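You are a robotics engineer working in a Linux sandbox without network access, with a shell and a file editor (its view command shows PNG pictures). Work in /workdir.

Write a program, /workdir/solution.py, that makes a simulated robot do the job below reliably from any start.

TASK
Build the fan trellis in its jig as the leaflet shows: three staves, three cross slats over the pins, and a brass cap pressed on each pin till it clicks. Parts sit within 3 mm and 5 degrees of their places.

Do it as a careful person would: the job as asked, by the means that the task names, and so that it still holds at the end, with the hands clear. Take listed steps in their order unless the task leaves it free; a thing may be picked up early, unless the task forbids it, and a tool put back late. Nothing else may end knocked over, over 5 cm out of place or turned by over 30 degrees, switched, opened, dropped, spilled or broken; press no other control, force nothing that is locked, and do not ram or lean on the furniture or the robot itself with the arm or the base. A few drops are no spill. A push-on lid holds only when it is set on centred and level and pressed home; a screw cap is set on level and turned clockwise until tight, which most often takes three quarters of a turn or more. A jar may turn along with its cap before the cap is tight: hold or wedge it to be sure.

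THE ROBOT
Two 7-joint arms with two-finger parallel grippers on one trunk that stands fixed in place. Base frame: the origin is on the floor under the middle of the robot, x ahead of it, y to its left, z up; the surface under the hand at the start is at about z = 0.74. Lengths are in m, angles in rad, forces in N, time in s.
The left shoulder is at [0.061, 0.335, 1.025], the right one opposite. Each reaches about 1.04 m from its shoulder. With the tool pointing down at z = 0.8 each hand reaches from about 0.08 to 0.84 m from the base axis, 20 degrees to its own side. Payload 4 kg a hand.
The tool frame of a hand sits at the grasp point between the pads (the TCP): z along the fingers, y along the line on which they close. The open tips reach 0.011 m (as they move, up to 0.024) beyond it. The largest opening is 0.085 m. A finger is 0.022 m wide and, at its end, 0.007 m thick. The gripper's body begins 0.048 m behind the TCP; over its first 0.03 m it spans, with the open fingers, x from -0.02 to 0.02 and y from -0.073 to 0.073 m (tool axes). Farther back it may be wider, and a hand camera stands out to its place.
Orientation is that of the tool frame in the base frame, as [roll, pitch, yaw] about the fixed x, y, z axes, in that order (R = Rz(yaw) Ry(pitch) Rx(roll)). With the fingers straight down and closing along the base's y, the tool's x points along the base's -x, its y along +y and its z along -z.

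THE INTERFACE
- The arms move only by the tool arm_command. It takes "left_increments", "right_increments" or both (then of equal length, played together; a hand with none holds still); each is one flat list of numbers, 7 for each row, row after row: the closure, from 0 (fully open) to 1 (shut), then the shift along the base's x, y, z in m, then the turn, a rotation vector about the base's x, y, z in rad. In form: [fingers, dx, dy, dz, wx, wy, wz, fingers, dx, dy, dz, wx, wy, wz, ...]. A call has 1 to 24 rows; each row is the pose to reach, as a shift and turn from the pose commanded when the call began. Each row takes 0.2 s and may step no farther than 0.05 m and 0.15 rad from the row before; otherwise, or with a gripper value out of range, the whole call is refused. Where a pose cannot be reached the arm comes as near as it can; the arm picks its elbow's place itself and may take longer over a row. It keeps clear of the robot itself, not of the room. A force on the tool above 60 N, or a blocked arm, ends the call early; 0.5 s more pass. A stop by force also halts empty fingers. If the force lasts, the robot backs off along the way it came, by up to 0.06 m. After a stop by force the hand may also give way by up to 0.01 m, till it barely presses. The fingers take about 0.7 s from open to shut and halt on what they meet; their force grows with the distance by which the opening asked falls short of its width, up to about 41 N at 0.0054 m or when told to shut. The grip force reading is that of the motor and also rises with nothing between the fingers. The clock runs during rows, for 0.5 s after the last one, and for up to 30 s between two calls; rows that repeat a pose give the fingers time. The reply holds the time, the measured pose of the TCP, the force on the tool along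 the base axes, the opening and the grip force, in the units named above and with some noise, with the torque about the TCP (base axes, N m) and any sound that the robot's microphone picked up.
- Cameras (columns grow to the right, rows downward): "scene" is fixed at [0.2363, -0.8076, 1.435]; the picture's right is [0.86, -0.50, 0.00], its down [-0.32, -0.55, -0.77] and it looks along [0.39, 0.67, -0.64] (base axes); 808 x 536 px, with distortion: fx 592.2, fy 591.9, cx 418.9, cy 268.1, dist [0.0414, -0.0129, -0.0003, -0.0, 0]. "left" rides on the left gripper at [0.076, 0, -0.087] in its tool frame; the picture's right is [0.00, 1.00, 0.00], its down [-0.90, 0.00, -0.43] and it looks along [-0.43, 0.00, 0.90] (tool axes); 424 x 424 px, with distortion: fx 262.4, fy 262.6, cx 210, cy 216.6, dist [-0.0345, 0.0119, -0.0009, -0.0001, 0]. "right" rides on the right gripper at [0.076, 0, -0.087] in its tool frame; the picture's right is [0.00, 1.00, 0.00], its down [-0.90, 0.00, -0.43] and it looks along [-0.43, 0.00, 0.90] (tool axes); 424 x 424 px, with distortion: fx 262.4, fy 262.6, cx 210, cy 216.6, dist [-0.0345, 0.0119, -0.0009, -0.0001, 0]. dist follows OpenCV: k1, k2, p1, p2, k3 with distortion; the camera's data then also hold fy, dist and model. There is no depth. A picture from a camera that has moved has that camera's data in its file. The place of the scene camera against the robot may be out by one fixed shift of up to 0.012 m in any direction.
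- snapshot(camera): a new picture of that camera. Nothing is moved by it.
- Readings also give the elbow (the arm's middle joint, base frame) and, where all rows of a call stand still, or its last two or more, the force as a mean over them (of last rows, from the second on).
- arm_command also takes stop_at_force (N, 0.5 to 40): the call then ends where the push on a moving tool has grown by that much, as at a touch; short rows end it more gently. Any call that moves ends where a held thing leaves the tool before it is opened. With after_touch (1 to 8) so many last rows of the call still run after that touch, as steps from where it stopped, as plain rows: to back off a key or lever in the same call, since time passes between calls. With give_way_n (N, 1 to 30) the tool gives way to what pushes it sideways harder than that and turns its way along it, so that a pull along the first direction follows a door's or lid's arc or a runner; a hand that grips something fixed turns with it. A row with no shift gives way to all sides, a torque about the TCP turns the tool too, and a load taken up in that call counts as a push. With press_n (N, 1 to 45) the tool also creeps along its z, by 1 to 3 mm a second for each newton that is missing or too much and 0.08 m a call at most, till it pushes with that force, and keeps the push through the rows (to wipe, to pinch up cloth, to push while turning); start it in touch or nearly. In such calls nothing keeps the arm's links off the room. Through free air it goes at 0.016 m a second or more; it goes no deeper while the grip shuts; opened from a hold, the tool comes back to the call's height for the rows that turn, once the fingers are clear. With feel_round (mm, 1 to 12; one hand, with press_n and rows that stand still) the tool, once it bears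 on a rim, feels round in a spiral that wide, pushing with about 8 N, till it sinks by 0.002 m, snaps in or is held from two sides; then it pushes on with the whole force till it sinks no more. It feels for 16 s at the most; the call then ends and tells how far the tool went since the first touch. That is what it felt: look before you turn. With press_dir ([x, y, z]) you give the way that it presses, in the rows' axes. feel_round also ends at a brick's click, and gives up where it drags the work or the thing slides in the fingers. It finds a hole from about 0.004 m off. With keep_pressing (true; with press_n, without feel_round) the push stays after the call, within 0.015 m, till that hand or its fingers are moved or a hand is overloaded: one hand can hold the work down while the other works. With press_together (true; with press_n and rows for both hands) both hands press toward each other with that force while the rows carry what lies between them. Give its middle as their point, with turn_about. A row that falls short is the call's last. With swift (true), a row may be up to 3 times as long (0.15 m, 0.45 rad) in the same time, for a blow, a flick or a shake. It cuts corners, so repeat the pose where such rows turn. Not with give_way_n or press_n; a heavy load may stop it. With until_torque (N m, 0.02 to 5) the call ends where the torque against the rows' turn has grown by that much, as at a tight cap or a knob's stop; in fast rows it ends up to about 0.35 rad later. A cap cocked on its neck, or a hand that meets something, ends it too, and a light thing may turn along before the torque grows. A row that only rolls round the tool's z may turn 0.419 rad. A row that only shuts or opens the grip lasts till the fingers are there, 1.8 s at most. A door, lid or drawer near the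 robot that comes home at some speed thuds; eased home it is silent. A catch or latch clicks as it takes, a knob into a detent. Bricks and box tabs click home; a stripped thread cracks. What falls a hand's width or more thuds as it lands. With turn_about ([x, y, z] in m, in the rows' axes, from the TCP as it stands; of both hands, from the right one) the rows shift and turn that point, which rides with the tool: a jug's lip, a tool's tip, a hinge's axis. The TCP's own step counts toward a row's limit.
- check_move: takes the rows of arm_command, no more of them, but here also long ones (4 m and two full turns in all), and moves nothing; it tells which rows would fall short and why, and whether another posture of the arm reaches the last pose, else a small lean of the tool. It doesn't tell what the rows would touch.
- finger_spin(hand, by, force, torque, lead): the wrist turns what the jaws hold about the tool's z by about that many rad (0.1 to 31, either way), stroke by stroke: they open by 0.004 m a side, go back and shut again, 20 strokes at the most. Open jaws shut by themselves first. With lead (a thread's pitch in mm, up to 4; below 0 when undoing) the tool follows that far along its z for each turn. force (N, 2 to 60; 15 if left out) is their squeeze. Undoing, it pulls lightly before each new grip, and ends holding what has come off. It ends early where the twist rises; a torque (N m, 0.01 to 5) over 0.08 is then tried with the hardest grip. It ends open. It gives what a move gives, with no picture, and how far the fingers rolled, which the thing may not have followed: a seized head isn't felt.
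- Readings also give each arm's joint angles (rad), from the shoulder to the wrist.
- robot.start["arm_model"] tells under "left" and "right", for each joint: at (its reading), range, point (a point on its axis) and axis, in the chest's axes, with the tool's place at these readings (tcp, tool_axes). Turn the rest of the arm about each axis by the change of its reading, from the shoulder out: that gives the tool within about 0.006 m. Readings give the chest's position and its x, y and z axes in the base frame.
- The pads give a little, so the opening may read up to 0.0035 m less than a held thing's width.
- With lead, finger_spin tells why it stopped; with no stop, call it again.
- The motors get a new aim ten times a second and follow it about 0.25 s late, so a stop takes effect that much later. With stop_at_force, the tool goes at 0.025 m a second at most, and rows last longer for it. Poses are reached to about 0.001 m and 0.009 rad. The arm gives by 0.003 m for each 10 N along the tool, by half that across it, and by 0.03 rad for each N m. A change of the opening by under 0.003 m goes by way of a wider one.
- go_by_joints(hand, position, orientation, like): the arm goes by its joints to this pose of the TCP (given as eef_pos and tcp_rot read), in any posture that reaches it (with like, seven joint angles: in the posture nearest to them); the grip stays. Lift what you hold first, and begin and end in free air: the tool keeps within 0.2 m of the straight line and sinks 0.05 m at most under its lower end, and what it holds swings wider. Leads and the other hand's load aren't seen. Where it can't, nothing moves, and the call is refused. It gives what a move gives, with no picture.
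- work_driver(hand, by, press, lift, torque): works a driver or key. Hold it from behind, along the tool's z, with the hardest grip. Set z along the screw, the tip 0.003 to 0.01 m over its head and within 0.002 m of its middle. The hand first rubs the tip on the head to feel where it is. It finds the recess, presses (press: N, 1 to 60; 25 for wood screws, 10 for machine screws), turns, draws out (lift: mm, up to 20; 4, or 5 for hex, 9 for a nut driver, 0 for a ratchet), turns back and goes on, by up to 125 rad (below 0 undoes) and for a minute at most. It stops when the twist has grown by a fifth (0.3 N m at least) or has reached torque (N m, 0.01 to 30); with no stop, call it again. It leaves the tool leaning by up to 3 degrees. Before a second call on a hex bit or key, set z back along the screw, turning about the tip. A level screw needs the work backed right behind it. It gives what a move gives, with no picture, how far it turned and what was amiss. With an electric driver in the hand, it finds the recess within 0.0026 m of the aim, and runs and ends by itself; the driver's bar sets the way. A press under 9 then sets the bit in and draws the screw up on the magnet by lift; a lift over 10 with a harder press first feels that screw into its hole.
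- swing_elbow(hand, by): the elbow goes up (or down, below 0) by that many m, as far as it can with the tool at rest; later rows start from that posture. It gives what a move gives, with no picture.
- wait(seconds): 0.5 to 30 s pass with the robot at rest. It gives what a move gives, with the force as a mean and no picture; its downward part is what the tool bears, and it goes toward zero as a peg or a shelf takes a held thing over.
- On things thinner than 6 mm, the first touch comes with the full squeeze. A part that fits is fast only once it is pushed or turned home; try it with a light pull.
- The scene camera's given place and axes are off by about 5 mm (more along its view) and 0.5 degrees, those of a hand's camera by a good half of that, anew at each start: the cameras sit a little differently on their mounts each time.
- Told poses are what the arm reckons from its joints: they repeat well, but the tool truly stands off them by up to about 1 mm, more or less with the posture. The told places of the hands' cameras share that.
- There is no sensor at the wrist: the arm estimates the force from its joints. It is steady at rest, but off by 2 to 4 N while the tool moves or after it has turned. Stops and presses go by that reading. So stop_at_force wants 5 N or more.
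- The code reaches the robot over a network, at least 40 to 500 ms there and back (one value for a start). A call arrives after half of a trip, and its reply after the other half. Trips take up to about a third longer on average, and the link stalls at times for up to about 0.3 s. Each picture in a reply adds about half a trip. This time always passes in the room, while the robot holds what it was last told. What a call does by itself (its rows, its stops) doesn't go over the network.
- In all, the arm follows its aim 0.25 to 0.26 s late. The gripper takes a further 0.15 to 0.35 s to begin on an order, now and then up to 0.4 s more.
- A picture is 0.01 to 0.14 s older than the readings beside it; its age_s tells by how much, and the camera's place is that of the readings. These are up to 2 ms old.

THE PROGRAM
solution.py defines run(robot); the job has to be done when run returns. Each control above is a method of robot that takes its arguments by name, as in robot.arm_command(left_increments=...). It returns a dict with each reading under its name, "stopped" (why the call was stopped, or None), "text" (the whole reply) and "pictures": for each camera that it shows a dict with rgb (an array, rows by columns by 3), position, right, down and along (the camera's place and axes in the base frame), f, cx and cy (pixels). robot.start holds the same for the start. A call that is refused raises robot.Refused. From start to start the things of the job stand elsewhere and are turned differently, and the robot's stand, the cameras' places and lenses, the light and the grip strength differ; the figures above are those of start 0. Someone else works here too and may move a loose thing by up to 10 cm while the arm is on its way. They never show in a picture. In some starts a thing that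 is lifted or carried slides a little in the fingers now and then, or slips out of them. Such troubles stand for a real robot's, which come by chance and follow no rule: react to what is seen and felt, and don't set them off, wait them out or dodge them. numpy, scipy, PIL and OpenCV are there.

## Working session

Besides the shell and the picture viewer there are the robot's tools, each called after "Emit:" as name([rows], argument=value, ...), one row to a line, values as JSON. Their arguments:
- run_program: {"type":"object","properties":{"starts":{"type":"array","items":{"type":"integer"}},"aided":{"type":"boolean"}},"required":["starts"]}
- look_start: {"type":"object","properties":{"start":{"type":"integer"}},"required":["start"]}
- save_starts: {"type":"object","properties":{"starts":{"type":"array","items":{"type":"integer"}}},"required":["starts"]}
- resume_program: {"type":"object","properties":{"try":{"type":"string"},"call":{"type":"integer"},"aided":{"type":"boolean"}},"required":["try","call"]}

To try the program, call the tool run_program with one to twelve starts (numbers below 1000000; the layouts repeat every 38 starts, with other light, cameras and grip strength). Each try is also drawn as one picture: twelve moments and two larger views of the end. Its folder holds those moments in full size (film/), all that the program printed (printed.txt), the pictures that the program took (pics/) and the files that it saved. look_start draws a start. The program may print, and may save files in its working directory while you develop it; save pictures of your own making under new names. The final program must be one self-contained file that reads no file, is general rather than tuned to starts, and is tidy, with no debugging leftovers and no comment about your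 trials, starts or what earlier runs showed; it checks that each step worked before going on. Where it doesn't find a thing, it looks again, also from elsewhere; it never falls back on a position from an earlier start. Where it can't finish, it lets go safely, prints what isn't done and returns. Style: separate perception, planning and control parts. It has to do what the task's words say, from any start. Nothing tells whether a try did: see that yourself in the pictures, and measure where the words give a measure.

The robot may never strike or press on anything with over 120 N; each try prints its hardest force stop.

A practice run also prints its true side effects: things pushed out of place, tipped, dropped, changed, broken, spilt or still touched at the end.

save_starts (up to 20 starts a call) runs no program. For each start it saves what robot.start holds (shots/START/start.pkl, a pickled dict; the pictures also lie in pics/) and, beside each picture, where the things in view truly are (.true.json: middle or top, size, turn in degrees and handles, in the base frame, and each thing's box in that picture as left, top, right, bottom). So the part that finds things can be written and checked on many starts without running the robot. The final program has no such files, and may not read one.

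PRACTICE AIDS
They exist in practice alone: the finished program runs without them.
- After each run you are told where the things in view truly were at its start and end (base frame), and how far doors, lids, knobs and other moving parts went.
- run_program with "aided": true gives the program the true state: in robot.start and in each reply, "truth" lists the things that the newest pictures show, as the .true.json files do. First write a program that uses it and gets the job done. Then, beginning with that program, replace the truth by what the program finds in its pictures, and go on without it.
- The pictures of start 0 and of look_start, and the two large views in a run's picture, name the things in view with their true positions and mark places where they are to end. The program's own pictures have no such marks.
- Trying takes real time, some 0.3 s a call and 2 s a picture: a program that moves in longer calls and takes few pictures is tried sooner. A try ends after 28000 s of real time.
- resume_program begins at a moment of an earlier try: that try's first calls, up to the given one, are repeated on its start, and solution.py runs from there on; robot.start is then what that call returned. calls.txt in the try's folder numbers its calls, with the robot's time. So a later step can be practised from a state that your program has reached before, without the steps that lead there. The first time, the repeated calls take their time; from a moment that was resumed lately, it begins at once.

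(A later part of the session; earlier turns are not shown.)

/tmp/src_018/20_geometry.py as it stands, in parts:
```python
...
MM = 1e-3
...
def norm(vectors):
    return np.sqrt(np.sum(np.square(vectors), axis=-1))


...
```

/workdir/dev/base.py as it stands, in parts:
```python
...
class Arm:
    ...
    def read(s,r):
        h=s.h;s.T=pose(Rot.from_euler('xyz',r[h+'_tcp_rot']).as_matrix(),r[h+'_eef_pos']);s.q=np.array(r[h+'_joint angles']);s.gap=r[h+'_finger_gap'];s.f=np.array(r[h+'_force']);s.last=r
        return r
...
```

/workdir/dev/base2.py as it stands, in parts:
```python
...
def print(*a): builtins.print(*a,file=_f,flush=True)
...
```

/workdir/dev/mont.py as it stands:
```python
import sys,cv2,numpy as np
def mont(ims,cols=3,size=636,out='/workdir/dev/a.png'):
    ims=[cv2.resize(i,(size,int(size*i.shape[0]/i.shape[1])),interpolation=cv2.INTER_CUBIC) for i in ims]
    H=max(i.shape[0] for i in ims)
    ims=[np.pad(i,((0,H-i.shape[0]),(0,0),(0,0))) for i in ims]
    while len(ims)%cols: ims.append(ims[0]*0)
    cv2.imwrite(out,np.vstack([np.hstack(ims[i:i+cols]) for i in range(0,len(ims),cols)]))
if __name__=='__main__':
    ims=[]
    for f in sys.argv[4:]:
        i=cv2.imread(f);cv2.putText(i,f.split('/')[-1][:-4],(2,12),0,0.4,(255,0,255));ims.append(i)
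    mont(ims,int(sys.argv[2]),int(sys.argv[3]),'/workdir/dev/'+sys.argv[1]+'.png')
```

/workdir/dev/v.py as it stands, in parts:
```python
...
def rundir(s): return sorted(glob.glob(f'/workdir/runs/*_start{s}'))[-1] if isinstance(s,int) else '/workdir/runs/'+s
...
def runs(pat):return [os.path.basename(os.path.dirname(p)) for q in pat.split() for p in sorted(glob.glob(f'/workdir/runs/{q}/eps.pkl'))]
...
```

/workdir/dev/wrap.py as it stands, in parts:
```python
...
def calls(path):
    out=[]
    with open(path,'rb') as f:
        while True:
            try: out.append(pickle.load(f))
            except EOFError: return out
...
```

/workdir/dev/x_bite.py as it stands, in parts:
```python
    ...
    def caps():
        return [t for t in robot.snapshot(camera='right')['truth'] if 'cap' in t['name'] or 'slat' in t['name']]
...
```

Emit:
run_program(starts=[139,140,141,142,143,144,145,146,147,148,149,150], aided=true)

```text
start 139: the program ran to its end; ended at 842 s after 447 calls; force stops 0; side effects: none; picture: runs/021_start139/film.png
truly, at the start (base frame, m): white trellis jig middle [0.544, 0.173, 0.759], turned -163.0 degrees; pinned stave middle [0.66, 0.365, 0.764], turned 0.0 degrees; pinned stave middle [0.66, 0.485, 0.764], turned 0.0 degrees; notched stave middle [0.66, 0.425, 0.757], turned 0.0 degrees; short cross slat middle [0.703, -0.09, 0.761], turned -90.0 degrees; medium cross slat middle [0.703, -0.145, 0.761], turned -90.0 degrees; long cross slat middle [0.703, -0.2, 0.761], turned -90.0 degrees; brass dome cap middle [0.798, 0.045, 0.756], turned -140.0 degrees; brass dome cap middle [0.525, -0.036, 0.756], turned 176.0 degrees; brass dome cap middle [0.492, -0.254, 0.747], turned -89.0 degrees; brass dome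 cap middle [0.462, -0.078, 0.747], turned -144.0 degrees; brass dome cap middle [0.513, -0.288, 0.747], turned -100.0 degrees; brass dome cap middle [0.79, -0.112, 0.756], turned -6.0 degrees; trellis kit board middle [0.66, 0.14, 0.748], turned -90.0 degrees
truly, at the end (base frame, m): white trellis jig middle [0.544, 0.173, 0.759], turned -163.0 degrees; pinned stave middle [0.563, 0.12, 0.776], turned -149.0 degrees; pinned stave middle [0.53, 0.228, 0.776], turned -177.0 degrees; notched stave middle [0.543, 0.173, 0.769], turned -163.0 degrees; short cross slat middle [0.584, 0.185, 0.777], turned -163.0 degrees; medium cross slat middle [0.51, 0.162, 0.777], turned -163.0 degrees; long cross slat middle [0.436, 0.139, 0.777], turned 17.0 degrees; brass dome cap middle [0.57, 0.23, 0.789], turned 178.0 degrees; brass dome cap middle [0.597, 0.14, 0.789], turned -156.0 degrees; brass dome cap middle [0.461, 0.057, 0.789], turned 168.0 degrees; brass dome cap middle [0.529, 0.099, 0.789], turned -122.0 degrees; brass dome cap middle [0.411, 0.221, 0.789], turned 146.0 degrees; brass dome cap middle [0.491, 0.226, 0.789], turned 43.0 degrees; trellis kit board middle [0.66, 0.14, 0.748], turned -90.0 degrees
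[370] right cap of the long slat: the right arm finds no way to its goal
[447] The trellis is built.

start 140: the program ran to its end; ended at 749 s after 403 calls; force stops 0; side effects: none; picture: runs/021_start140/film.png
truly, at the start (base frame, m): white trellis jig middle [0.532, 0.14, 0.758], turned 167.0 degrees; pinned stave middle [0.71, 0.365, 0.764], turned 0.0 degrees; pinned stave middle [0.578, 0.414, 0.764], turned 5.0 degrees; notched stave middle [0.696, 0.562, 0.757], turned 13.0 degrees; short cross slat middle [0.753, -0.09, 0.761], turned -90.0 degrees; medium cross slat middle [0.753, -0.145, 0.761], turned -90.0 degrees; long cross slat middle [0.753, -0.2, 0.761], turned -90.0 degrees; brass dome cap middle [0.471, -0.217, 0.747], turned 94.0 degrees; brass dome cap middle [0.603, -0.147, 0.756], turned 119.0 degrees; brass dome cap middle [0.649, -0.076, 0.756], turned 172.0 degrees; brass dome cap middle [0.841, -0.1, 0.756], turned -91.0 degrees; brass dome cap middle [0.847, 0.01, 0.756], turned -81.0 degrees; brass dome cap middle [0.603, -0.254, 0.756], turned 121.0 degrees; trellis kit board middle [0.71, 0.14, 0.748], turned -90.0 degrees
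truly, at the end (base frame, m): white trellis jig middle [0.532, 0.141, 0.758], turned 167.0 degrees; pinned stave middle [0.545, 0.195, 0.776], turned 153.0 degrees; pinned stave middle [0.52, 0.085, 0.775], turned -179.0 degrees; notched stave middle [0.529, 0.141, 0.769], turned 167.0 degrees; short cross slat middle [0.571, 0.131, 0.778], turned -13.0 degrees; medium cross slat middle [0.494, 0.149, 0.775], turned -13.0 degrees; long cross slat middle [0.419, 0.166, 0.771], turned -13.0 degrees; brass dome cap middle [0.4, 0.083, 0.782], turned 118.0 degrees; brass dome cap middle [0.48, 0.085, 0.786], turned 154.0 degrees; brass dome cap middle [0.56, 0.086, 0.789], turned -169.0 degrees; brass dome cap middle [0.509, 0.213, 0.787], turned -44.0 degrees; brass dome cap middle [0.58, 0.177, 0.79], turned -160.0 degrees; brass dome cap middle [0.438, 0.25, 0.784], turned 170.0 degrees; trellis kit board middle [0.71, 0.14, 0.748], turned -90.0 degrees
[403] The trellis is built.

start 141: the program ran to its end; ended at 716 s after 400 calls; force stops 0; side effects: none; picture: runs/021_start141/film.png
truly, at the start (base frame, m): white trellis jig middle [0.569, 0.075, 0.759], turned -169.0 degrees; pinned stave middle [0.521, 0.259, 0.764], turned -6.0 degrees; pinned stave middle [0.585, 0.434, 0.764], turned -171.0 degrees; notched stave middle [0.66, 0.325, 0.757], turned 0.0 degrees; short cross slat middle [0.702, -0.19, 0.761], turned -90.0 degrees; medium cross slat middle [0.702, -0.245, 0.761], turned -90.0 degrees; long cross slat middle [0.702, -0.3, 0.761], turned -90.0 degrees; brass dome cap middle [0.727, -0.095, 0.756], turned 73.0 degrees; brass dome cap middle [0.431, -0.143, 0.747], turned -92.0 degrees; brass dome cap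 middle [0.425, -0.31, 0.747], turned -32.0 degrees; brass dome cap middle [0.534, -0.294, 0.756], turned -78.0 degrees; brass dome cap middle [0.466, -0.279, 0.747], turned 119.0 degrees; brass dome cap middle [0.555, -0.258, 0.756], turned -17.0 degrees; trellis kit board middle [0.66, 0.04, 0.748], turned -90.0 degrees
truly, at the end (base frame, m): white trellis jig middle [0.569, 0.075, 0.759], turned -169.0 degrees; pinned stave middle [0.56, 0.131, 0.776], turned 177.0 degrees; pinned stave middle [0.582, 0.02, 0.776], turned -155.0 degrees; notched stave middle [0.568, 0.074, 0.769], turned -169.0 degrees; short cross slat middle [0.609, 0.083, 0.777], turned 11.0 degrees; medium cross slat middle [0.533, 0.067, 0.777], turned 11.0 degrees; long cross slat middle [0.457, 0.053, 0.777], turned 11.0 degrees; brass dome cap middle [0.619, 0.038, 0.789], turned 85.0 degrees; brass dome cap middle [0.546, 0.003, 0.789], turned -78.0 degrees; brass dome cap middle [0.44, 0.136, 0.789], turned 9.0 degrees; brass dome cap middle [0.6, 0.129, 0.789], turned -5.0 degrees; brass dome cap middle [0.52, 0.133, 0.789], turned 150.0 degrees; brass dome cap middle [0.474, -0.031, 0.789], turned 18.0 degrees; trellis kit board middle [0.66, 0.04, 0.748], turned -90.0 degrees
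[400] The trellis is built.

start 142: the program ran to its end; ended at 855 s after 463 calls; force stops 0; side effects: none; picture: runs/021_start142/film.png
truly, at the start (base frame, m): white trellis jig middle [0.678, 0.036, 0.759], turned 78.0 degrees; pinned stave middle [0.667, 0.302, 0.764], turned -9.0 degrees; pinned stave middle [0.66, 0.385, 0.764], turned 0.0 degrees; notched stave middle [0.662, 0.476, 0.754], turned -7.0 degrees; short cross slat middle [0.703, -0.19, 0.761], turned -90.0 degrees; medium cross slat middle [0.703, -0.245, 0.761], turned -90.0 degrees; long cross slat middle [0.703, -0.3, 0.761], turned -90.0 degrees; brass dome cap middle [0.451, 0.092, 0.747], turned -65.0 degrees; brass dome cap middle [0.426, -0.149, 0.747], turned 93.0 degrees; brass dome cap middle [0.352, -0.115, 0.747], turned 27.0 degrees; brass dome cap middle [0.425, -0.297, 0.747], turned 64.0 degrees; brass dome cap middle [0.562, -0.371, 0.756], turned -113.0 degrees; brass dome cap middle [0.531, -0.267, 0.756], turned 77.0 degrees; trellis kit board middle [0.66, 0.04, 0.748], turned -90.0 degrees
truly, at the end (base frame, m): white trellis jig middle [0.678, 0.036, 0.759], turned 78.0 degrees; pinned stave middle [0.622, 0.046, 0.776], turned 92.0 degrees; pinned stave middle [0.733, 0.022, 0.776], turned 64.0 degrees; notched stave middle [0.679, 0.038, 0.769], turned 78.0 degrees; short cross slat middle [0.67, -0.003, 0.777], turned -103.0 degrees; medium cross slat middle [0.686, 0.072, 0.777], turned -102.0 degrees; long cross slat middle [0.702, 0.149, 0.777], turned 78.0 degrees; brass dome cap middle [0.624, 0.006, 0.789], turned -77.0 degrees; brass dome cap middle [0.621, 0.086, 0.789], turned 148.0 degrees; brass dome cap middle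 [0.619, 0.166, 0.789], turned 70.0 degrees; brass dome cap middle [0.786, 0.13, 0.789], turned 94.0 degrees; brass dome cap middle [0.75, 0.058, 0.789], turned -128.0 degrees; brass dome cap middle [0.715, -0.014, 0.789], turned 50.0 degrees; trellis kit board middle [0.66, 0.04, 0.748], turned -90.0 degrees; trellis leaflet middle [0.942, -0.125, 0.873], turned -91.0 degrees
[197] long slat: the right arm was stopped: stopped in row 16 (right hand): the held thing left the tool; the commanded pose is now the measured one
[463] The trellis is built.

start 143: the program ran to its end; ended at 869 s after 441 calls; force stops 0; side effects: none; picture: runs/021_start143/film.png
truly, at the start (base frame, m): white trellis jig middle [0.575, 0.033, 0.759], turned 180.0 degrees; pinned stave middle [0.626, 0.528, 0.761], turned 14.0 degrees; pinned stave middle [0.66, 0.435, 0.764], turned 0.0 degrees; notched stave middle [0.66, 0.375, 0.757], turned 0.0 degrees; short cross slat middle [0.703, -0.14, 0.761], turned -90.0 degrees; medium cross slat middle [0.703, -0.195, 0.761], turned -90.0 degrees; long cross slat middle [0.703, -0.25, 0.761], turned -90.0 degrees; brass dome cap middle [0.413, -0.216, 0.747], turned -67.0 degrees; brass dome cap middle [0.532, 0.195, 0.756], turned -7.0 degrees; brass dome cap middle [0.799, -0.04, 0.756], turned 119.0 degrees; brass dome cap middle [0.711, -0.105, 0.756], turned -13.0 degrees; brass dome cap middle [0.642, -0.323, 0.756], turned 76.0 degrees; brass dome cap middle [0.501, -0.261, 0.756], turned -25.0 degrees; trellis kit board middle [0.66, 0.09, 0.748], turned -90.0 degrees
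truly, at the end (base frame, m): white trellis jig middle [0.575, 0.034, 0.759], turned 179.0 degrees; pinned stave middle [0.576, -0.023, 0.776], turned -167.0 degrees; pinned stave middle [0.578, 0.09, 0.776], turned 166.0 degrees; notched stave middle [0.574, 0.033, 0.769], turned 180.0 degrees; short cross slat middle [0.616, 0.033, 0.777], turned 0.0 degrees; medium cross slat middle [0.539, 0.034, 0.777], turned -1.0 degrees; long cross slat middle [0.461, 0.035, 0.777], turned 0.0 degrees; brass dome cap middle [0.539, 0.1, 0.79], turned -38.0 degrees; brass dome cap middle [0.538, -0.032, 0.789], turned -11.0 degrees; brass dome cap middle [0.616, 0.08, 0.789], turned 155.0 degrees; brass dome cap middle [0.615, -0.014, 0.789], turned -28.0 degrees; brass dome cap middle [0.461, 0.12, 0.789], turned 128.0 degrees; brass dome cap middle [0.46, -0.05, 0.789], turned 7.0 degrees; trellis kit board middle [0.66, 0.09, 0.748], turned -90.0 degrees
[240] left cap of the medium slat: the cap has been moved
[441] The trellis is built.

start 144: the program ran to its end; ended at 786 s after 438 calls; force stops 0; side effects: none; picture: runs/021_start144/film.png
truly, at the start (base frame, m): white trellis jig middle [0.578, 0.011, 0.759], turned 21.0 degrees; pinned stave middle [0.613, 0.366, 0.764], turned -178.0 degrees; pinned stave middle [0.717, 0.427, 0.764], turned -4.0 degrees; notched stave middle [0.66, 0.325, 0.757], turned 0.0 degrees; short cross slat middle [0.702, -0.19, 0.761], turned -90.0 degrees; medium cross slat middle [0.702, -0.245, 0.761], turned -90.0 degrees; long cross slat middle [0.702, -0.3, 0.761], turned -90.0 degrees; brass dome cap middle [0.469, -0.249, 0.747], turned -51.0 degrees; brass dome cap middle [0.507, -0.41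, 0.748], turned -17.0 degrees; brass dome cap middle [0.474, -0.203, 0.747], turned -48.0 degrees; brass dome cap middle [0.632, -0.433, 0.747], turned -163.0 degrees; brass dome cap middle [0.527, -0.337, 0.756], turned 19.0 degrees; brass dome cap middle [0.405, -0.244, 0.747], turned 75.0 degrees; trellis kit board middle [0.66, 0.04, 0.748], turned -90.0 degrees
truly, at the end (base frame, m): white trellis jig middle [0.578, 0.011, 0.759], turned 21.0 degrees; pinned stave middle [0.555, 0.063, 0.776], turned 35.0 degrees; pinned stave middle [0.596, -0.042, 0.776], turned 7.0 degrees; notched stave middle [0.58, 0.012, 0.769], turned 21.0 degrees; short cross slat middle [0.539, -0.003, 0.777], turned -159.0 degrees; medium cross slat middle [0.612, 0.024, 0.777], turned -159.0 degrees; long cross slat middle [0.685, 0.052, 0.777], turned -159.0 degrees; brass dome cap middle [0.588, 0.086, 0.789], turned -19.0 degrees; brass dome cap middle [0.654, 0.132, 0.789], turned -118.0 degrees; brass dome cap middle [0.523, 0.04, 0.789], turned -16.0 degrees; brass dome cap middle [0.715, -0.027, 0.789], turned -120.0 degrees; brass dome cap middle [0.636, -0.037, 0.789], turned 41.0 degrees; brass dome cap middle [0.557, -0.047, 0.789], turned 103.0 degrees; trellis kit board middle [0.66, 0.04, 0.748], turned -90.0 degrees
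[438] The trellis is built.

start 145: the program ran to its end; ended at 739 s after 410 calls; force stops 0; side effects: none; picture: runs/021_start145/film.png
truly, at the start (base frame, m): white trellis jig middle [0.675, 0.09, 0.759], turned -90.0 degrees; pinned stave middle [0.71, 0.315, 0.764], turned 0.0 degrees; pinned stave middle [0.778, 0.425, 0.764], turned -3.0 degrees; notched stave middle [0.71, 0.375, 0.757], turned 0.0 degrees; short cross slat middle [0.753, -0.14, 0.761], turned -90.0 degrees; medium cross slat middle [0.753, -0.195, 0.761], turned -90.0 degrees; long cross slat middle [0.753, -0.25, 0.761], turned -90.0 degrees; brass dome cap middle [0.817, -0.013, 0.756], turned 23.0 degrees; brass dome cap middle [0.529, -0.13, 0.747], turned 44.0 degrees; brass dome cap middle [0.452, -0.046, 0.747], turned 132.0 degrees; brass dome cap middle [0.519, -0.242, 0.747], turned -40.0 degrees; brass dome cap middle [0.585, -0.25, 0.756], turned -120.0 degrees; brass dome cap middle [0.763, -0.314, 0.756], turned 37.0 degrees; trellis kit board middle [0.71, 0.09, 0.748], turned -90.0 degrees
truly, at the end (base frame, m): white trellis jig middle [0.675, 0.09, 0.759], turned -90.0 degrees; pinned stave middle [0.732, 0.092, 0.776], turned -76.0 degrees; pinned stave middle [0.619, 0.093, 0.776], turned -104.0 degrees; notched stave middle [0.676, 0.088, 0.769], turned -90.0 degrees; short cross slat middle [0.676, 0.131, 0.777], turned -90.0 degrees; medium cross slat middle [0.675, 0.053, 0.777], turned -90.0 degrees; long cross slat middle [0.675, -0.025, 0.777], turned -90.0 degrees; brass dome cap middle [0.722, 0.131, 0.789], turned 48.0 degrees; brass dome cap middle [0.741, 0.053, 0.789], turned -82.0 degrees; brass dome cap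 middle [0.629, 0.132, 0.789], turned 140.0 degrees; brass dome cap middle [0.609, 0.054, 0.789], turned -66.0 degrees; brass dome cap middle [0.76, -0.024, 0.789], turned -54.0 degrees; brass dome cap middle [0.589, -0.023, 0.789], turned 81.0 degrees; trellis kit board middle [0.71, 0.09, 0.748], turned -90.0 degrees
[410] The trellis is built.

start 146: the program ran to its end; ended at 762 s after 420 calls; force stops 0; side effects: none; picture: runs/021_start146/film.png
truly, at the start (base frame, m): white trellis jig middle [0.622, -0.031, 0.759], turned -173.0 degrees; pinned stave middle [0.66, 0.165, 0.764], turned 0.0 degrees; pinned stave middle [0.729, 0.259, 0.764], turned 1.0 degrees; notched stave middle [0.648, 0.337, 0.757], turned 9.0 degrees; short cross slat middle [0.703, -0.29, 0.761], turned -90.0 degrees; medium cross slat middle [0.703, -0.345, 0.761], turned -90.0 degrees; long cross slat middle [0.703, -0.4, 0.761], turned -90.0 degrees; brass dome cap middle [0.645, -0.435, 0.756], turned 107.0 degrees; brass dome cap middle [0.509, -0.332, 0.756], turned -160.0 degrees; brass dome cap middle [0.411, -0.358, 0.747], turned -123.0 degrees; brass dome cap middle [0.436, -0.209, 0.747], turned -114.0 degrees; brass dome cap middle [0.449, -0.398, 0.747], turned -138.0 degrees; brass dome cap middle [0.455, -0.312, 0.747], turned -157.0 degrees; trellis kit board middle [0.66, -0.06, 0.748], turned -90.0 degrees
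truly, at the end (base frame, m): white trellis jig middle [0.622, -0.031, 0.759], turned -173.0 degrees; pinned stave middle [0.617, 0.025, 0.776], turned 173.0 degrees; pinned stave middle [0.632, -0.086, 0.776], turned -159.0 degrees; notched stave middle [0.621, -0.031, 0.769], turned -173.0 degrees; short cross slat middle [0.663, -0.026, 0.777], turned 8.0 degrees; medium cross slat middle [0.586, -0.036, 0.777], turned -173.0 degrees; long cross slat middle [0.509, -0.045, 0.777], turned 7.0 degrees; brass dome cap middle [0.498, 0.039, 0.789], turned 105.0 degrees; brass dome cap middle [0.657, 0.02, 0.789], turned -88.0 degrees; brass dome cap middle [0.52, -0.13, 0.789], turned -98.0 degrees; brass dome cap middle [0.669, -0.072, 0.789], turned -89.0 degrees; brass dome cap middle [0.577, 0.03, 0.789], turned -77.0 degrees; brass dome cap middle [0.594, -0.101, 0.789], turned -122.0 degrees; trellis kit board middle [0.66, -0.06, 0.748], turned -90.0 degrees
[229] left cap of the medium slat: the cap has been moved
[420] The trellis is built.

start 147: the program ran to its end; ended at 741 s after 421 calls; force stops 0; side effects: none; picture: runs/021_start147/film.png
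truly, at the start (base frame, m): white trellis jig middle [0.625, 0.04, 0.759], turned -90.0 degrees; pinned stave middle [0.66, 0.265, 0.764], turned 0.0 degrees; pinned stave middle [0.713, 0.393, 0.764], turned -14.0 degrees; notched stave middle [0.66, 0.325, 0.757], turned 0.0 degrees; short cross slat middle [0.703, -0.19, 0.761], turned -90.0 degrees; medium cross slat middle [0.703, -0.245, 0.761], turned -90.0 degrees; long cross slat middle [0.703, -0.3, 0.761], turned -90.0 degrees; brass dome cap middle [0.535, -0.421, 0.747], turned 16.0 degrees; brass dome cap middle [0.482, 0.034, 0.747], turned 174.0 degrees; brass dome cap middle [0.576, -0.346, 0.756], turned 68.0 degrees; brass dome cap middle [0.406, -0.245, 0.747], turned -107.0 degrees; brass dome cap middle [0.549, -0.206, 0.756], turned 163.0 degrees; brass dome cap middle [0.656, -0.333, 0.756], turned 106.0 degrees; trellis kit board middle [0.66, 0.04, 0.748], turned -90.0 degrees
truly, at the end (base frame, m): white trellis jig middle [0.626, 0.04, 0.759], turned -90.0 degrees; pinned stave middle [0.682, 0.042, 0.776], turned -76.0 degrees; pinned stave middle [0.57, 0.043, 0.776], turned -104.0 degrees; notched stave middle [0.625, 0.038, 0.769], turned -90.0 degrees; short cross slat middle [0.626, 0.082, 0.777], turned -90.0 degrees; medium cross slat middle [0.625, 0.004, 0.777], turned -90.0 degrees; long cross slat middle [0.626, -0.074, 0.777], turned -90.0 degrees; brass dome cap middle [0.541, -0.073, 0.789], turned -62.0 degrees; brass dome cap middle [0.672, 0.081, 0.789], turned 138.0 degrees; brass dome cap middle [0.56, 0.004, 0.789], turned 103.0 degrees; brass dome cap middle [0.579, 0.082, 0.789], turned -62.0 degrees; brass dome cap middle [0.692, 0.004, 0.789], turned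 130.0 degrees; brass dome cap middle [0.711, -0.074, 0.789], turned 61.0 degrees; trellis kit board middle [0.66, 0.04, 0.748], turned -90.0 degrees
[421] The trellis is built.

start 148: the program ran to its end; ended at 833 s after 437 calls; force stops 0; side effects: none; picture: runs/021_start148/film.png
truly, at the start (base frame, m): white trellis jig middle [0.473, -0.148, 0.757], turned 0.0 degrees; pinned stave middle [0.614, 0.198, 0.764], turned 0.0 degrees; pinned stave middle [0.66, 0.285, 0.764], turned 0.0 degrees; notched stave middle [0.77, 0.229, 0.757], turned 0.0 degrees; short cross slat middle [0.703, -0.29, 0.761], turned -90.0 degrees; medium cross slat middle [0.703, -0.345, 0.761], turned -90.0 degrees; long cross slat middle [0.703, -0.4, 0.761], turned -90.0 degrees; brass dome cap middle [0.6, -0.31, 0.756], turned -173.0 degrees; brass dome cap middle [0.519, -0.442, 0.756], turned 145.0 degrees; brass dome cap middle [0.707, -0.234, 0.756], turned -78.0 degrees; brass dome cap middle [0.699, -0.477, 0.756], turned 58.0 degrees; brass dome cap middle [0.46, -0.483, 0.747], turned -32.0 degrees; brass dome cap middle [0.591, -0.448, 0.756], turned -57.0 degrees; trellis kit board middle [0.66, -0.06, 0.748], turned -90.0 degrees
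truly, at the end (base frame, m): white trellis jig middle [0.473, -0.147, 0.757], turned 0.0 degrees; pinned stave middle [0.468, -0.091, 0.775], turned 15.0 degrees; pinned stave middle [0.47, -0.204, 0.775], turned -14.0 degrees; notched stave middle [0.474, -0.147, 0.768], turned 0.0 degrees; short cross slat middle [0.43, -0.148, 0.774], turned -179.0 degrees; medium cross slat middle [0.507, -0.148, 0.777], turned 1.0 degrees; long cross slat middle [0.585, -0.146, 0.781], turned 1.0 degrees; brass dome cap middle [0.429, -0.101, 0.785], turned -134.0 degrees; brass dome cap middle [0.584, -0.061, 0.793], turned -169.0 degrees; brass dome cap middle [0.507, -0.081, 0.789], turned -59.0 degrees; brass dome cap middle [0.586, -0.232, 0.793], turned 73.0 degrees; brass dome cap middle [0.43, -0.195, 0.786], turned 14.0 degrees; brass dome cap middle [0.508, -0.214, 0.789], turned -6.0 degrees; trellis kit board middle [0.66, -0.06, 0.748], turned -90.0 degrees
[278] right cap of the short slat: the cap has been moved
[437] The trellis is built.

start 149: the program ran to its end; ended at 755 s after 413 calls; force stops 0; side effects: none; picture: runs/021_start149/film.png
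truly, at the start (base frame, m): white trellis jig middle [0.56, 0.027, 0.759], turned 31.0 degrees; pinned stave middle [0.727, 0.4, 0.764], turned 4.0 degrees; pinned stave middle [0.66, 0.335, 0.764], turned 0.0 degrees; notched stave middle [0.66, 0.275, 0.757], turned 0.0 degrees; short cross slat middle [0.703, -0.24, 0.761], turned -90.0 degrees; medium cross slat middle [0.703, -0.295, 0.761], turned -90.0 degrees; long cross slat middle [0.703, -0.35, 0.761], turned -90.0 degrees; brass dome cap middle [0.449, -0.45, 0.747], turned 25.0 degrees; brass dome cap middle [0.528, -0.385, 0.756], turned 129.0 degrees; brass dome cap middle [0.491, -0.413, 0.747], turned -51.0 degrees; brass dome cap middle [0.652, -0.414, 0.756], turned 56.0 degrees; brass dome cap middle [0.396, -0.315, 0.747], turned 53.0 degrees; brass dome cap middle [0.565, -0.209, 0.756], turned 138.0 degrees; trellis kit board middle [0.66, -0.01, 0.748], turned -90.0 degrees
truly, at the end (base frame, m): white trellis jig middle [0.56, 0.027, 0.759], turned 31.0 degrees; pinned stave middle [0.587, -0.022, 0.776], turned 17.0 degrees; pinned stave middle [0.528, 0.074, 0.776], turned 45.0 degrees; notched stave middle [0.562, 0.028, 0.769], turned 31.0 degrees; short cross slat middle [0.525, 0.006, 0.777], turned 32.0 degrees; medium cross slat middle [0.591, 0.046, 0.777], turned 32.0 degrees; long cross slat middle [0.657, 0.086, 0.777], turned -149.0 degrees; brass dome cap middle [0.613, 0.159, 0.789], turned -7.0 degrees; brass dome cap middle [0.549, -0.034, 0.789], turned 156.0 degrees; brass dome cap middle [0.701, 0.014, 0.789], turned -36.0 degrees; brass dome cap middle [0.625, -0.01, 0.789], turned 101.0 degrees; brass dome cap middle [0.556, 0.103, 0.789], turned -20.0 degrees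; brass dome cap middle [0.5, 0.046, 0.789], turned 150.0 degrees; trellis kit board middle [0.66, -0.01, 0.748], turned -90.0 degrees
[413] The trellis is built.

start 150: the program ran to its end; ended at 766 s after 428 calls; force stops 0; side effects: none; picture: runs/021_start150/film.png
truly, at the start (base frame, m): white trellis jig middle [0.535, -0.016, 0.758], turned 14.0 degrees; pinned stave middle [0.71, 0.165, 0.764], turned 0.0 degrees; pinned stave middle [0.71, 0.285, 0.764], turned 0.0 degrees; notched stave middle [0.71, 0.225, 0.757], turned 0.0 degrees; short cross slat middle [0.753, -0.29, 0.761], turned -90.0 degrees; medium cross slat middle [0.753, -0.345, 0.761], turned -90.0 degrees; long cross slat middle [0.753, -0.4, 0.761], turned -90.0 degrees; brass dome cap middle [0.687, -0.473, 0.756], turned 69.0 degrees; brass dome cap middle [0.511, -0.343, 0.747], turned 122.0 degrees; brass dome cap middle [0.83, -0.451, 0.756], turned 169.0 degrees; brass dome cap middle [0.497, -0.224, 0.747], turned -147.0 degrees; brass dome cap middle [0.465, -0.259, 0.747], turned 79.0 degrees; brass dome cap middle [0.54, -0.27, 0.747], turned 2.0 degrees; trellis kit board middle [0.71, -0.06, 0.748], turned -90.0 degrees
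truly, at the end (base frame, m): white trellis jig middle [0.534, -0.015, 0.758], turned 14.0 degrees; pinned stave middle [0.517, 0.038, 0.775], turned 28.0 degrees; pinned stave middle [0.544, -0.07, 0.776], turned 0.0 degrees; notched stave middle [0.535, -0.015, 0.769], turned 14.0 degrees; short cross slat middle [0.492, -0.025, 0.775], turned 14.0 degrees; medium cross slat middle [0.568, -0.006, 0.778], turned 14.0 degrees; long cross slat middle [0.643, 0.011, 0.781], turned 14.0 degrees; brass dome cap middle [0.663, -0.071, 0.794], turned 90.0 degrees; brass dome cap middle [0.583, -0.07, 0.79], turned 134.0 degrees; brass dome cap middle [0.622, 0.095, 0.792], turned -143.0 degrees; brass dome cap middle [0.481, 0.02, 0.786], turned -141.0 degrees; brass dome cap middle [0.503, -0.07, 0.787], turned 117.0 degrees; brass dome cap middle [0.552, 0.057, 0.789], turned 31.0 degrees; trellis kit board middle [0.71, -0.06, 0.748], turned -90.0 degrees
[199] left cap of the short slat: the cap has been moved
[428] The trellis is built.
```

```bash
cd /workdir; dev/chk 021; grep -l "HEARD pop" runs/*/log.txt | tr '\n' ' '; grep -h HEARD runs/*/log.txt | cut -d']' -f2 | sort | uniq -c; for s in 127 128; do grep -B7 -A4 "HEARD" runs/020_start$s/log.txt | cut -c1-150; grep review runs/020_start$s/log.txt; echo; done
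```

```text
021_start139 clicks: 111111  1 set down 
021_start140 clicks: 111111 
021_start141 clicks: 111111  1 WIGGLED 
021_start142 clicks: 111111  1 SHORT 2 set down 
021_start143 clicks: 111111  1 HEARD pop 
021_start144 clicks: 111111  3 set down 
021_start145 clicks: 111111  1 set down 
021_start146 clicks: 111111  2 review 
021_start147 clicks: 111111  2 review 1 set down 
021_start148 clicks: 111111  1 review 
021_start149 clicks: 111111  1 set down 
021_start150 clicks: 111111 
runs/007_start3/log.txt runs/018_start114/log.txt runs/018_start122/log.txt runs/020_start127/log.txt runs/020_start128/log.txt runs/021_start143/log.txt       6  HEARD pop
      1  HEARD thud
[263 514s] track 0.74 0.74 0.78 579 <jig e[-0.5 -0.4 0.2] t0/0>
[265 517s] track 0.72 0.71 0.71 567 <jig e[-0.4 -0.3 0.4] t0/0>
[265 517s] load 0.80 134 [-1.1 -0.1 0.2 0.0 -0.1 -0.0] <cap e[-0.3 -0.1 -0.9] t0/1>
[265 517s] pin 0.37 0.10 [-0.1 -0.4 -0.0]
[268 522s] entered [0.3 0.3 -0.6]
[271 526s] grip 14.4 [0.1 0.3 -0.7]
[277 533s] press [1.2 0.1 -2.0] [3.5 1.2 15.3] [-2.5 -0.2 15.3] 1
[278 535s] HEARD pop
[280 538s] BUILT left cap of the medium slat
[288 557s] accept cap 0.78 0.80 82.8 <cap e[-0.0 -0.3 2.5] t3/0>
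[288 557s] plan 1.60 right 0.81 18 0.028 [-6.4 0.0 19.8]
[291 566s] accept cap 0.80 0.80 76.4 <cap e[-0.1 -0.2 2.6] t4/0>
[423 797s] review 0.59 left cap of the long slat
[423 797s] review 0.53 right cap of the medium slat
[423 797s] review 0.58 right cap of the long slat

[337 566s] track 0.81 0.81 0.61 211 <jig e[0.1 -0.6 0.8] t0/0>
[339 568s] track 0.80 0.77 0.73 211 <jig e[0.3 -0.6 0.5] t0/0>
[339 568s] load 0.86 132 [0.2 -0.1 0.1 0.1 0.0 -0.0] <cap e[0.2 -0.7 0.8] t0/0>
[339 568s] pin 0.83 0.0965 [0.2 0.1 -0.2]
[345 575s] entered [-0.1 0.0 0.5]
[348 579s] grip 14.4 [-0.1 0.4 1.4]
[354 586s] press [0.4 0.6 -4.2] [1.8 2.1 15.2] [-0.5 0.0 21.8] 1
[355 588s] HEARD pop
[357 591s] BUILT right cap of the medium slat
[363 603s] accept cap 0.78 0.73 116 <cap e[0.2 -0.5 1.6] t91/90>
[363 603s] plan 1.90 right 1.28 34 0.028 [12.2 -0.0 18.1]
[365 609s] accept cap 0.80 0.83 85.4 <cap e[0.2 -0.5 1.6] t91/90>
[410 682s] review 0.59 left cap of the short slat
[410 682s] review 0.58 left cap of the medium slat
```

```bash
cd /workdir; cat > dev/t37.py <<'E'
exec(open('/workdir/dev/v.py').read())
for r in sys.argv[1:]:
    C=calls(rundir(r)+'/calls.pkl')
    for n,(name,kw,rep) in enumerate(C):
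        if isinstance(rep,dict) and 'pop' in str(rep.get('heard')):
            h=[k for k in kw if 'incre' in k][0].split('_')[0];print(r,[l for l in rep['text'].split('\n') if 'pop' in l]);p0=np.array(rep[h+'_eef_pos'])
            for m in range(n-7,n+3):
                nm,k,q=C[m];R=np.reshape(k[h+'_increments'],(-1,7))
                print('  ',m,len(R),R[-1,0].round(2),R[-1,1:4]/MM,(q[h+'_eef_pos']-p0)/MM,np.array(q[h+'_force']),round(q[h+'_finger_gap']/MM,1),q.get('heard') or '')
            T=[c[2]['truth'] for c in C if c[0]=='snapshot'][-1]
            print('  ',[(round(norm(np.array(t['centre'][:2])-p0[:2])/MM),t['centre'][2],t['tilt']) for t in T if 'cap' in t['name']])
E
python dev/t37.py 020_start127 020_start128 021_start143 018_start114 018_start122
```

```text
020_start127 ['heard: pop']
   271 1 1.0 [0. 0. 0.] [-0.2 -0.4  1.6] [ 0.5  1.2 -3. ] 14.4 
   272 3 1.0 [ 0.02 -0.   -3.  ] [ 0.2 -0.2  0.9] [-0.4  1.   0. ] 14.4 
   273 3 1.0 [-0.22 -0.12 -3.  ] [ 0.2 -0.2  0.7] [-0.1  1.2  2.1] 14.4 
   274 3 1.0 [-0.22 -0.12 -3.  ] [ 0.7 -0.1  0.4] [-1.3  1.1  5. ] 14.4 
   275 3 1.0 [-0.52 -0.18 -3.  ] [0.9 0.1 0.3] [-1.3  1.   6.5] 14.4 
   276 3 1.0 [-0.64 -0.3  -3.  ] [ 0.9 -0.3 -0.3] [-0.5  1.7  9. ] 14.4 snap
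   277 3 1.0 [-0.64 -0.06 -3.  ] [ 1.  -0.3 -0.4] [-2.   1.  12.3] 14.4 
   278 6 1.0 [ 2.34  1.13 16.33] [0. 0. 0.] [ 0.2  2.2 -2. ] 14.4 pop
   279 1 0.67 [0. 0. 0.] [-0.1  0.  -0.2] [ 0.2  2.  -2.8] 28.5 snap
   280 5 0.67 [-0.07  0.09 37.  ] [ 0.3 -0.2 37. ] [ 0.1  1.6 -3.1] 28.5 
   [(163, 0.789, 0), (135, 0.789, 0), (126, 0.789, 0), (78, 0.789, 0), (83, 0.789, 0), (6, 0.788, 0)]
020_start128 ['heard: pop']
   348 1 1.0 [0. 0. 0.] [0.1 0.1 2.4] [-1.3 -1.5  2.4] 14.4 
   349 3 1.0 [-0.  0. -3.] [0.1 0.1 1.9] [-1.4 -1.9  6.3] 14.4 
   350 3 1.0 [-0.01  0.   -3.  ] [0.7 0.4 1.4] [-2.5 -2.1 10.9] 14.4 
   351 3 1.0 [-0.37 -0.17 -3.  ] [0.7 0.4 1.1] [-3.7 -1.9 15.3] 14.4 
   352 3 1.0 [-0.37 -0.17 -3.  ] [0.7 0.6 1. ] [-3.8 -2.9 18.3] 14.4 
   353 3 1.0 [-0.37 -0.29 -3.  ] [ 0.7  0.8 -1.6] [-1.8 -1.1 19.9] 14.4 snap
   354 3 1.0 [-0.37 -0.41 -3.  ] [ 0.5  0.7 -1.8] [-1.8 -1.5 24.2] 14.4 
   355 6 1.0 [ 1.37  1.47 16.17] [0. 0. 0.] [ 0.3 -0.5 -0.2] 14.4 pop
   356 1 0.67 [0. 0. 0.] [ 0.  -0.1 -0.1] [-0.3 -0.7 -0.2] 28.3 
   357 5 0.67 [ 0.04  0.01 37.  ] [-0.1  0.  36.4] [-0.4 -1.6 -1.5] 28.3 
   [(178, 0.789, 0), (135, 0.789, 0), (133, 0.789, 0), (70, 0.789, 0), (91, 0.789, 0), (13, 0.79, 0)]
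021_start143 ['heard: pop']
   391 4 0.67 [-0.34 -0.02 -4.89] [ 0.2 -0.5  1.9] [-3.1 -0.1 -2.4] 27.9 
   392 1 1.0 [0. 0. 0.] [ 0.2 -0.6  2. ] [-2.  -0.3 -2.5] 14.7 
   393 3 1.0 [-0.   -0.01 -3.  ] [ 0.7 -0.9  1.8] [-4.6  0.4  2.7] 14.7 
   394 3 1.0 [-0.3   0.17 -3.  ] [ 0.9 -1.2  1.4] [-5.2 -0.1  7.4] 14.4 
   395 3 1.0 [-0.42  0.35 -3.  ] [ 0.8 -1.5 -0.3] [-4.7  0.   8.9] 14.4 snap
   396 3 1.0 [-0.36  0.52 -3.  ] [ 1.2 -1.6 -1.4] [-4.1 -1.3 11.7] 14.4 
   397 4 1.0 [ 0.49 -0.31  9.66] [ 0.5 -1.1 -1.1] [ 0.4 -4.2 -2.1] 14.4 
   398 1 0.67 [0. 0. 0.] [0. 0. 0.] [-4.1 -0.7 -2.6] 28.5 pop
   399 5 0.67 [ 0.04  0.14 37.  ] [-0.1  0.2 37. ] [-3.3  0.5 -3. ] 28.5 
   400 15 0.67 [-135.14  467.77   75.88] [-135.5  467.7  112.9] [-3.2 -1.6 -2.7] 28.5 
   [(5, 0.79, 0), (135, 0.789, 0), (84, 0.789, 0), (142, 0.789, 0), (76, 0.789, 0), (170, 0.789, 0)]
018_start114 ['heard: pop']
   317 3 1.0 [-0.28  0.29 -3.  ] [ 0.7 -0.8 -1.1] [-2.7 -0.7 22.5] 14.7 
   318 3 1.0 [-0.4   0.29 -3.  ] [ 0.9 -0.8 -1.2] [-3.4 -2.1 27.1] 14.7 
   319 3 1.0 [-0.52  0.29 -3.  ] [ 1.  -0.8 -1.3] [-4.9 -3.3 31.1] 14.7 
   320 3 1.0 [-0.57  0.29 -3.  ] [ 1.1 -0.5 -1.3] [-6.  -4.4 34.9] 14.7 
   321 3 1.0 [-0.63  0.11 -3.  ] [ 1.2 -0.5 -1.3] [-4.4 -5.  38.4] 14.7 
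   322 3 1.0 [-0.69  0.11 -3.  ] [ 1.4 -0.4 -1.6] [-5.5 -7.  41.8] 14.7 snap
   323 3 1.0 [-0.81  0.05 -3.  ] [ 1.4 -0.4 -1.6] [-4.7 -7.6 45.2] 14.7 
   324 10 1.0 [ 4.59 -1.64 33.21] [0. 0. 0.] [2.6 0.9 3.5] 14.7 pop
   325 1 0.67 [0. 0. 0.] [-0.3  0.  -1. ] [3.1 2.6 2.4] 28.0 
   326 5 0.67 [-0.08  0.12 37.  ] [-0.4  0.3 36.9] [1.2 1.5 1.8] 28.0 
   [(129, 0.789, 0), (3, 0.79, 0), (83, 0.789, 0), (78, 0.789, 0), (167, 0.789, 0), (135, 0.789, 0)]
018_start122 ['heard: pop']
   249 1 0.67 [0. 0. 0.] [0.9 0.2 6.5] [-1.5 -0.5  3.1] 28.1 
   250 4 0.67 [-0.75 -0.15 -5.2 ] [-0.7  0.5  1.4] [-0.7 -0.6  3. ] 28.1 
   251 1 1.0 [0. 0. 0.] [-0.5  0.3  1.8] [-0.3 -1.2  2.8] 14.8 
   252 3 1.0 [-0.  0. -3.] [-0.2  0.1  1.5] [-1.9 -1.7  7.1] 14.8 
   253 3 1.0 [-0.18  0.12 -3.  ] [0.9 0.1 1.1] [-3.1 -3.3 10.8] 14.8 
   254 3 1.0 [-0.84  0.12 -3.  ] [ 1.1 -0.2 -0.6] [-1.3 -3.2 11.2] 14.8 snap
   255 3 1.0 [-0.96  0.3  -3.  ] [ 1.1 -0.2 -0.7] [-1.1 -4.2 15.5] 14.8 
   256 4 1.0 [ 1.73 -0.29 10.37] [0. 0. 0.] [ 0.4 -1.   1.9] 14.8 pop
   257 1 0.67 [0. 0. 0.] [-0.1  0.3  0. ] [-1.4  0.1  1.8] 28.3 snap
   258 5 0.67 [ 0.01 -0.03 37.  ] [-0.5  0.4 37.4] [-2.4 -0.6  1.1] 28.3 
   [(171, 0.789, 0), (8, 0.788, 0), (88, 0.789, 0), (72, 0.789, 0), (131, 0.789, 0), (130, 0.789, 0)]
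```

```bash
cd /workdir; cat > dev/t38.py <<'E'
# all sounds of each try, and the caps' heights over their slats in the last picture's truth
exec(open('/workdir/dev/v.py').read())
for r in runs(sys.argv[1]):
    C=calls(rundir(r)+'/calls.pkl');S=[(c[0][0],c[2]['heard']) for c in C if isinstance(c[2],dict) and c[2].get('heard')]
    T=max([c[2].get('truth') or [] for c in C if c[0]=='snapshot'][-3:],key=len);caps=np.array([t['centre'] for t in T if 'cap' in t['name']]);res=''
    if len(caps)==6:
        A=np.c_[caps[:,:2],np.ones(6)];res=np.round((caps[:,2]-A@np.linalg.lstsq(A,caps[:,2],rcond=None)[0])/MM,1).max()
    print(r,' '.join(('' if k=='a' else k+':')+{'snap':'s'}.get(h,h) for k,h in S),res)
E
python dev/t38.py '013_* 014_* 018_* 020_* 021_*' | grep -v ' s s s s s s [0-9.-]*$' ; python dev/t38.py '018_* 020_* 021_*' | awk 'NF!=8'; head -c 600 runs/019_start117/calls.txt; grep -c -E "pop|snap\b" runs/019_start117/calls.txt
```

```text
013_start40 s s s s 11.2
013_start52 s s s s thud s s 0.0
013_start54 s s s s s 11.6
014_start78 s s s s s 6.0
018_start114 s s s s pop s s 0.7
018_start117  4.4
018_start122 s s pop s s s s s 0.4
020_start127 s s pop s s s s s 0.4
020_start128 s s s s s pop s 0.7
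021_start143 s s s s s pop s 0.7
018_start114 s s s s pop s s 0.7
018_start117  4.4
018_start122 s s pop s s s s s 0.4
020_start127 s s pop s s s s s 0.4
020_start128 s s s s s pop s 0.7
021_start143 s s s s s pop s 0.7
1 6.2 s go_by_joints
2 12.8 s go_by_joints
3 15.0 s arm_command
4 15.1 s snapshot
5 17.1 s arm_command
6 17.2 s snapshot
7 19.5 s arm_command
8 19.5 s snapshot
9 22.4 s arm_command
10 22.5 s snapshot
11 24.7 s arm_command
12 24.8 s snapshot
13 27.1 s arm_command
14 27.2 s snapshot
15 30.9 s arm_command
16 33.1 s arm_command
17 33.2 s snapshot
18 35.2 s arm_command
19 35.3 s snapshot
20 37.6 s arm_command
21 37.7 s snapshot
22 40.5 s arm_command
23 40.6 s snapshot
24 42.9 s arm_command
25 42.9 s snapshot
26 45.2 s arm_command
27 45.3 s snapshot
28 49.5 s arm_command
29 49.6 s snapshot
30 54.9 s0
```

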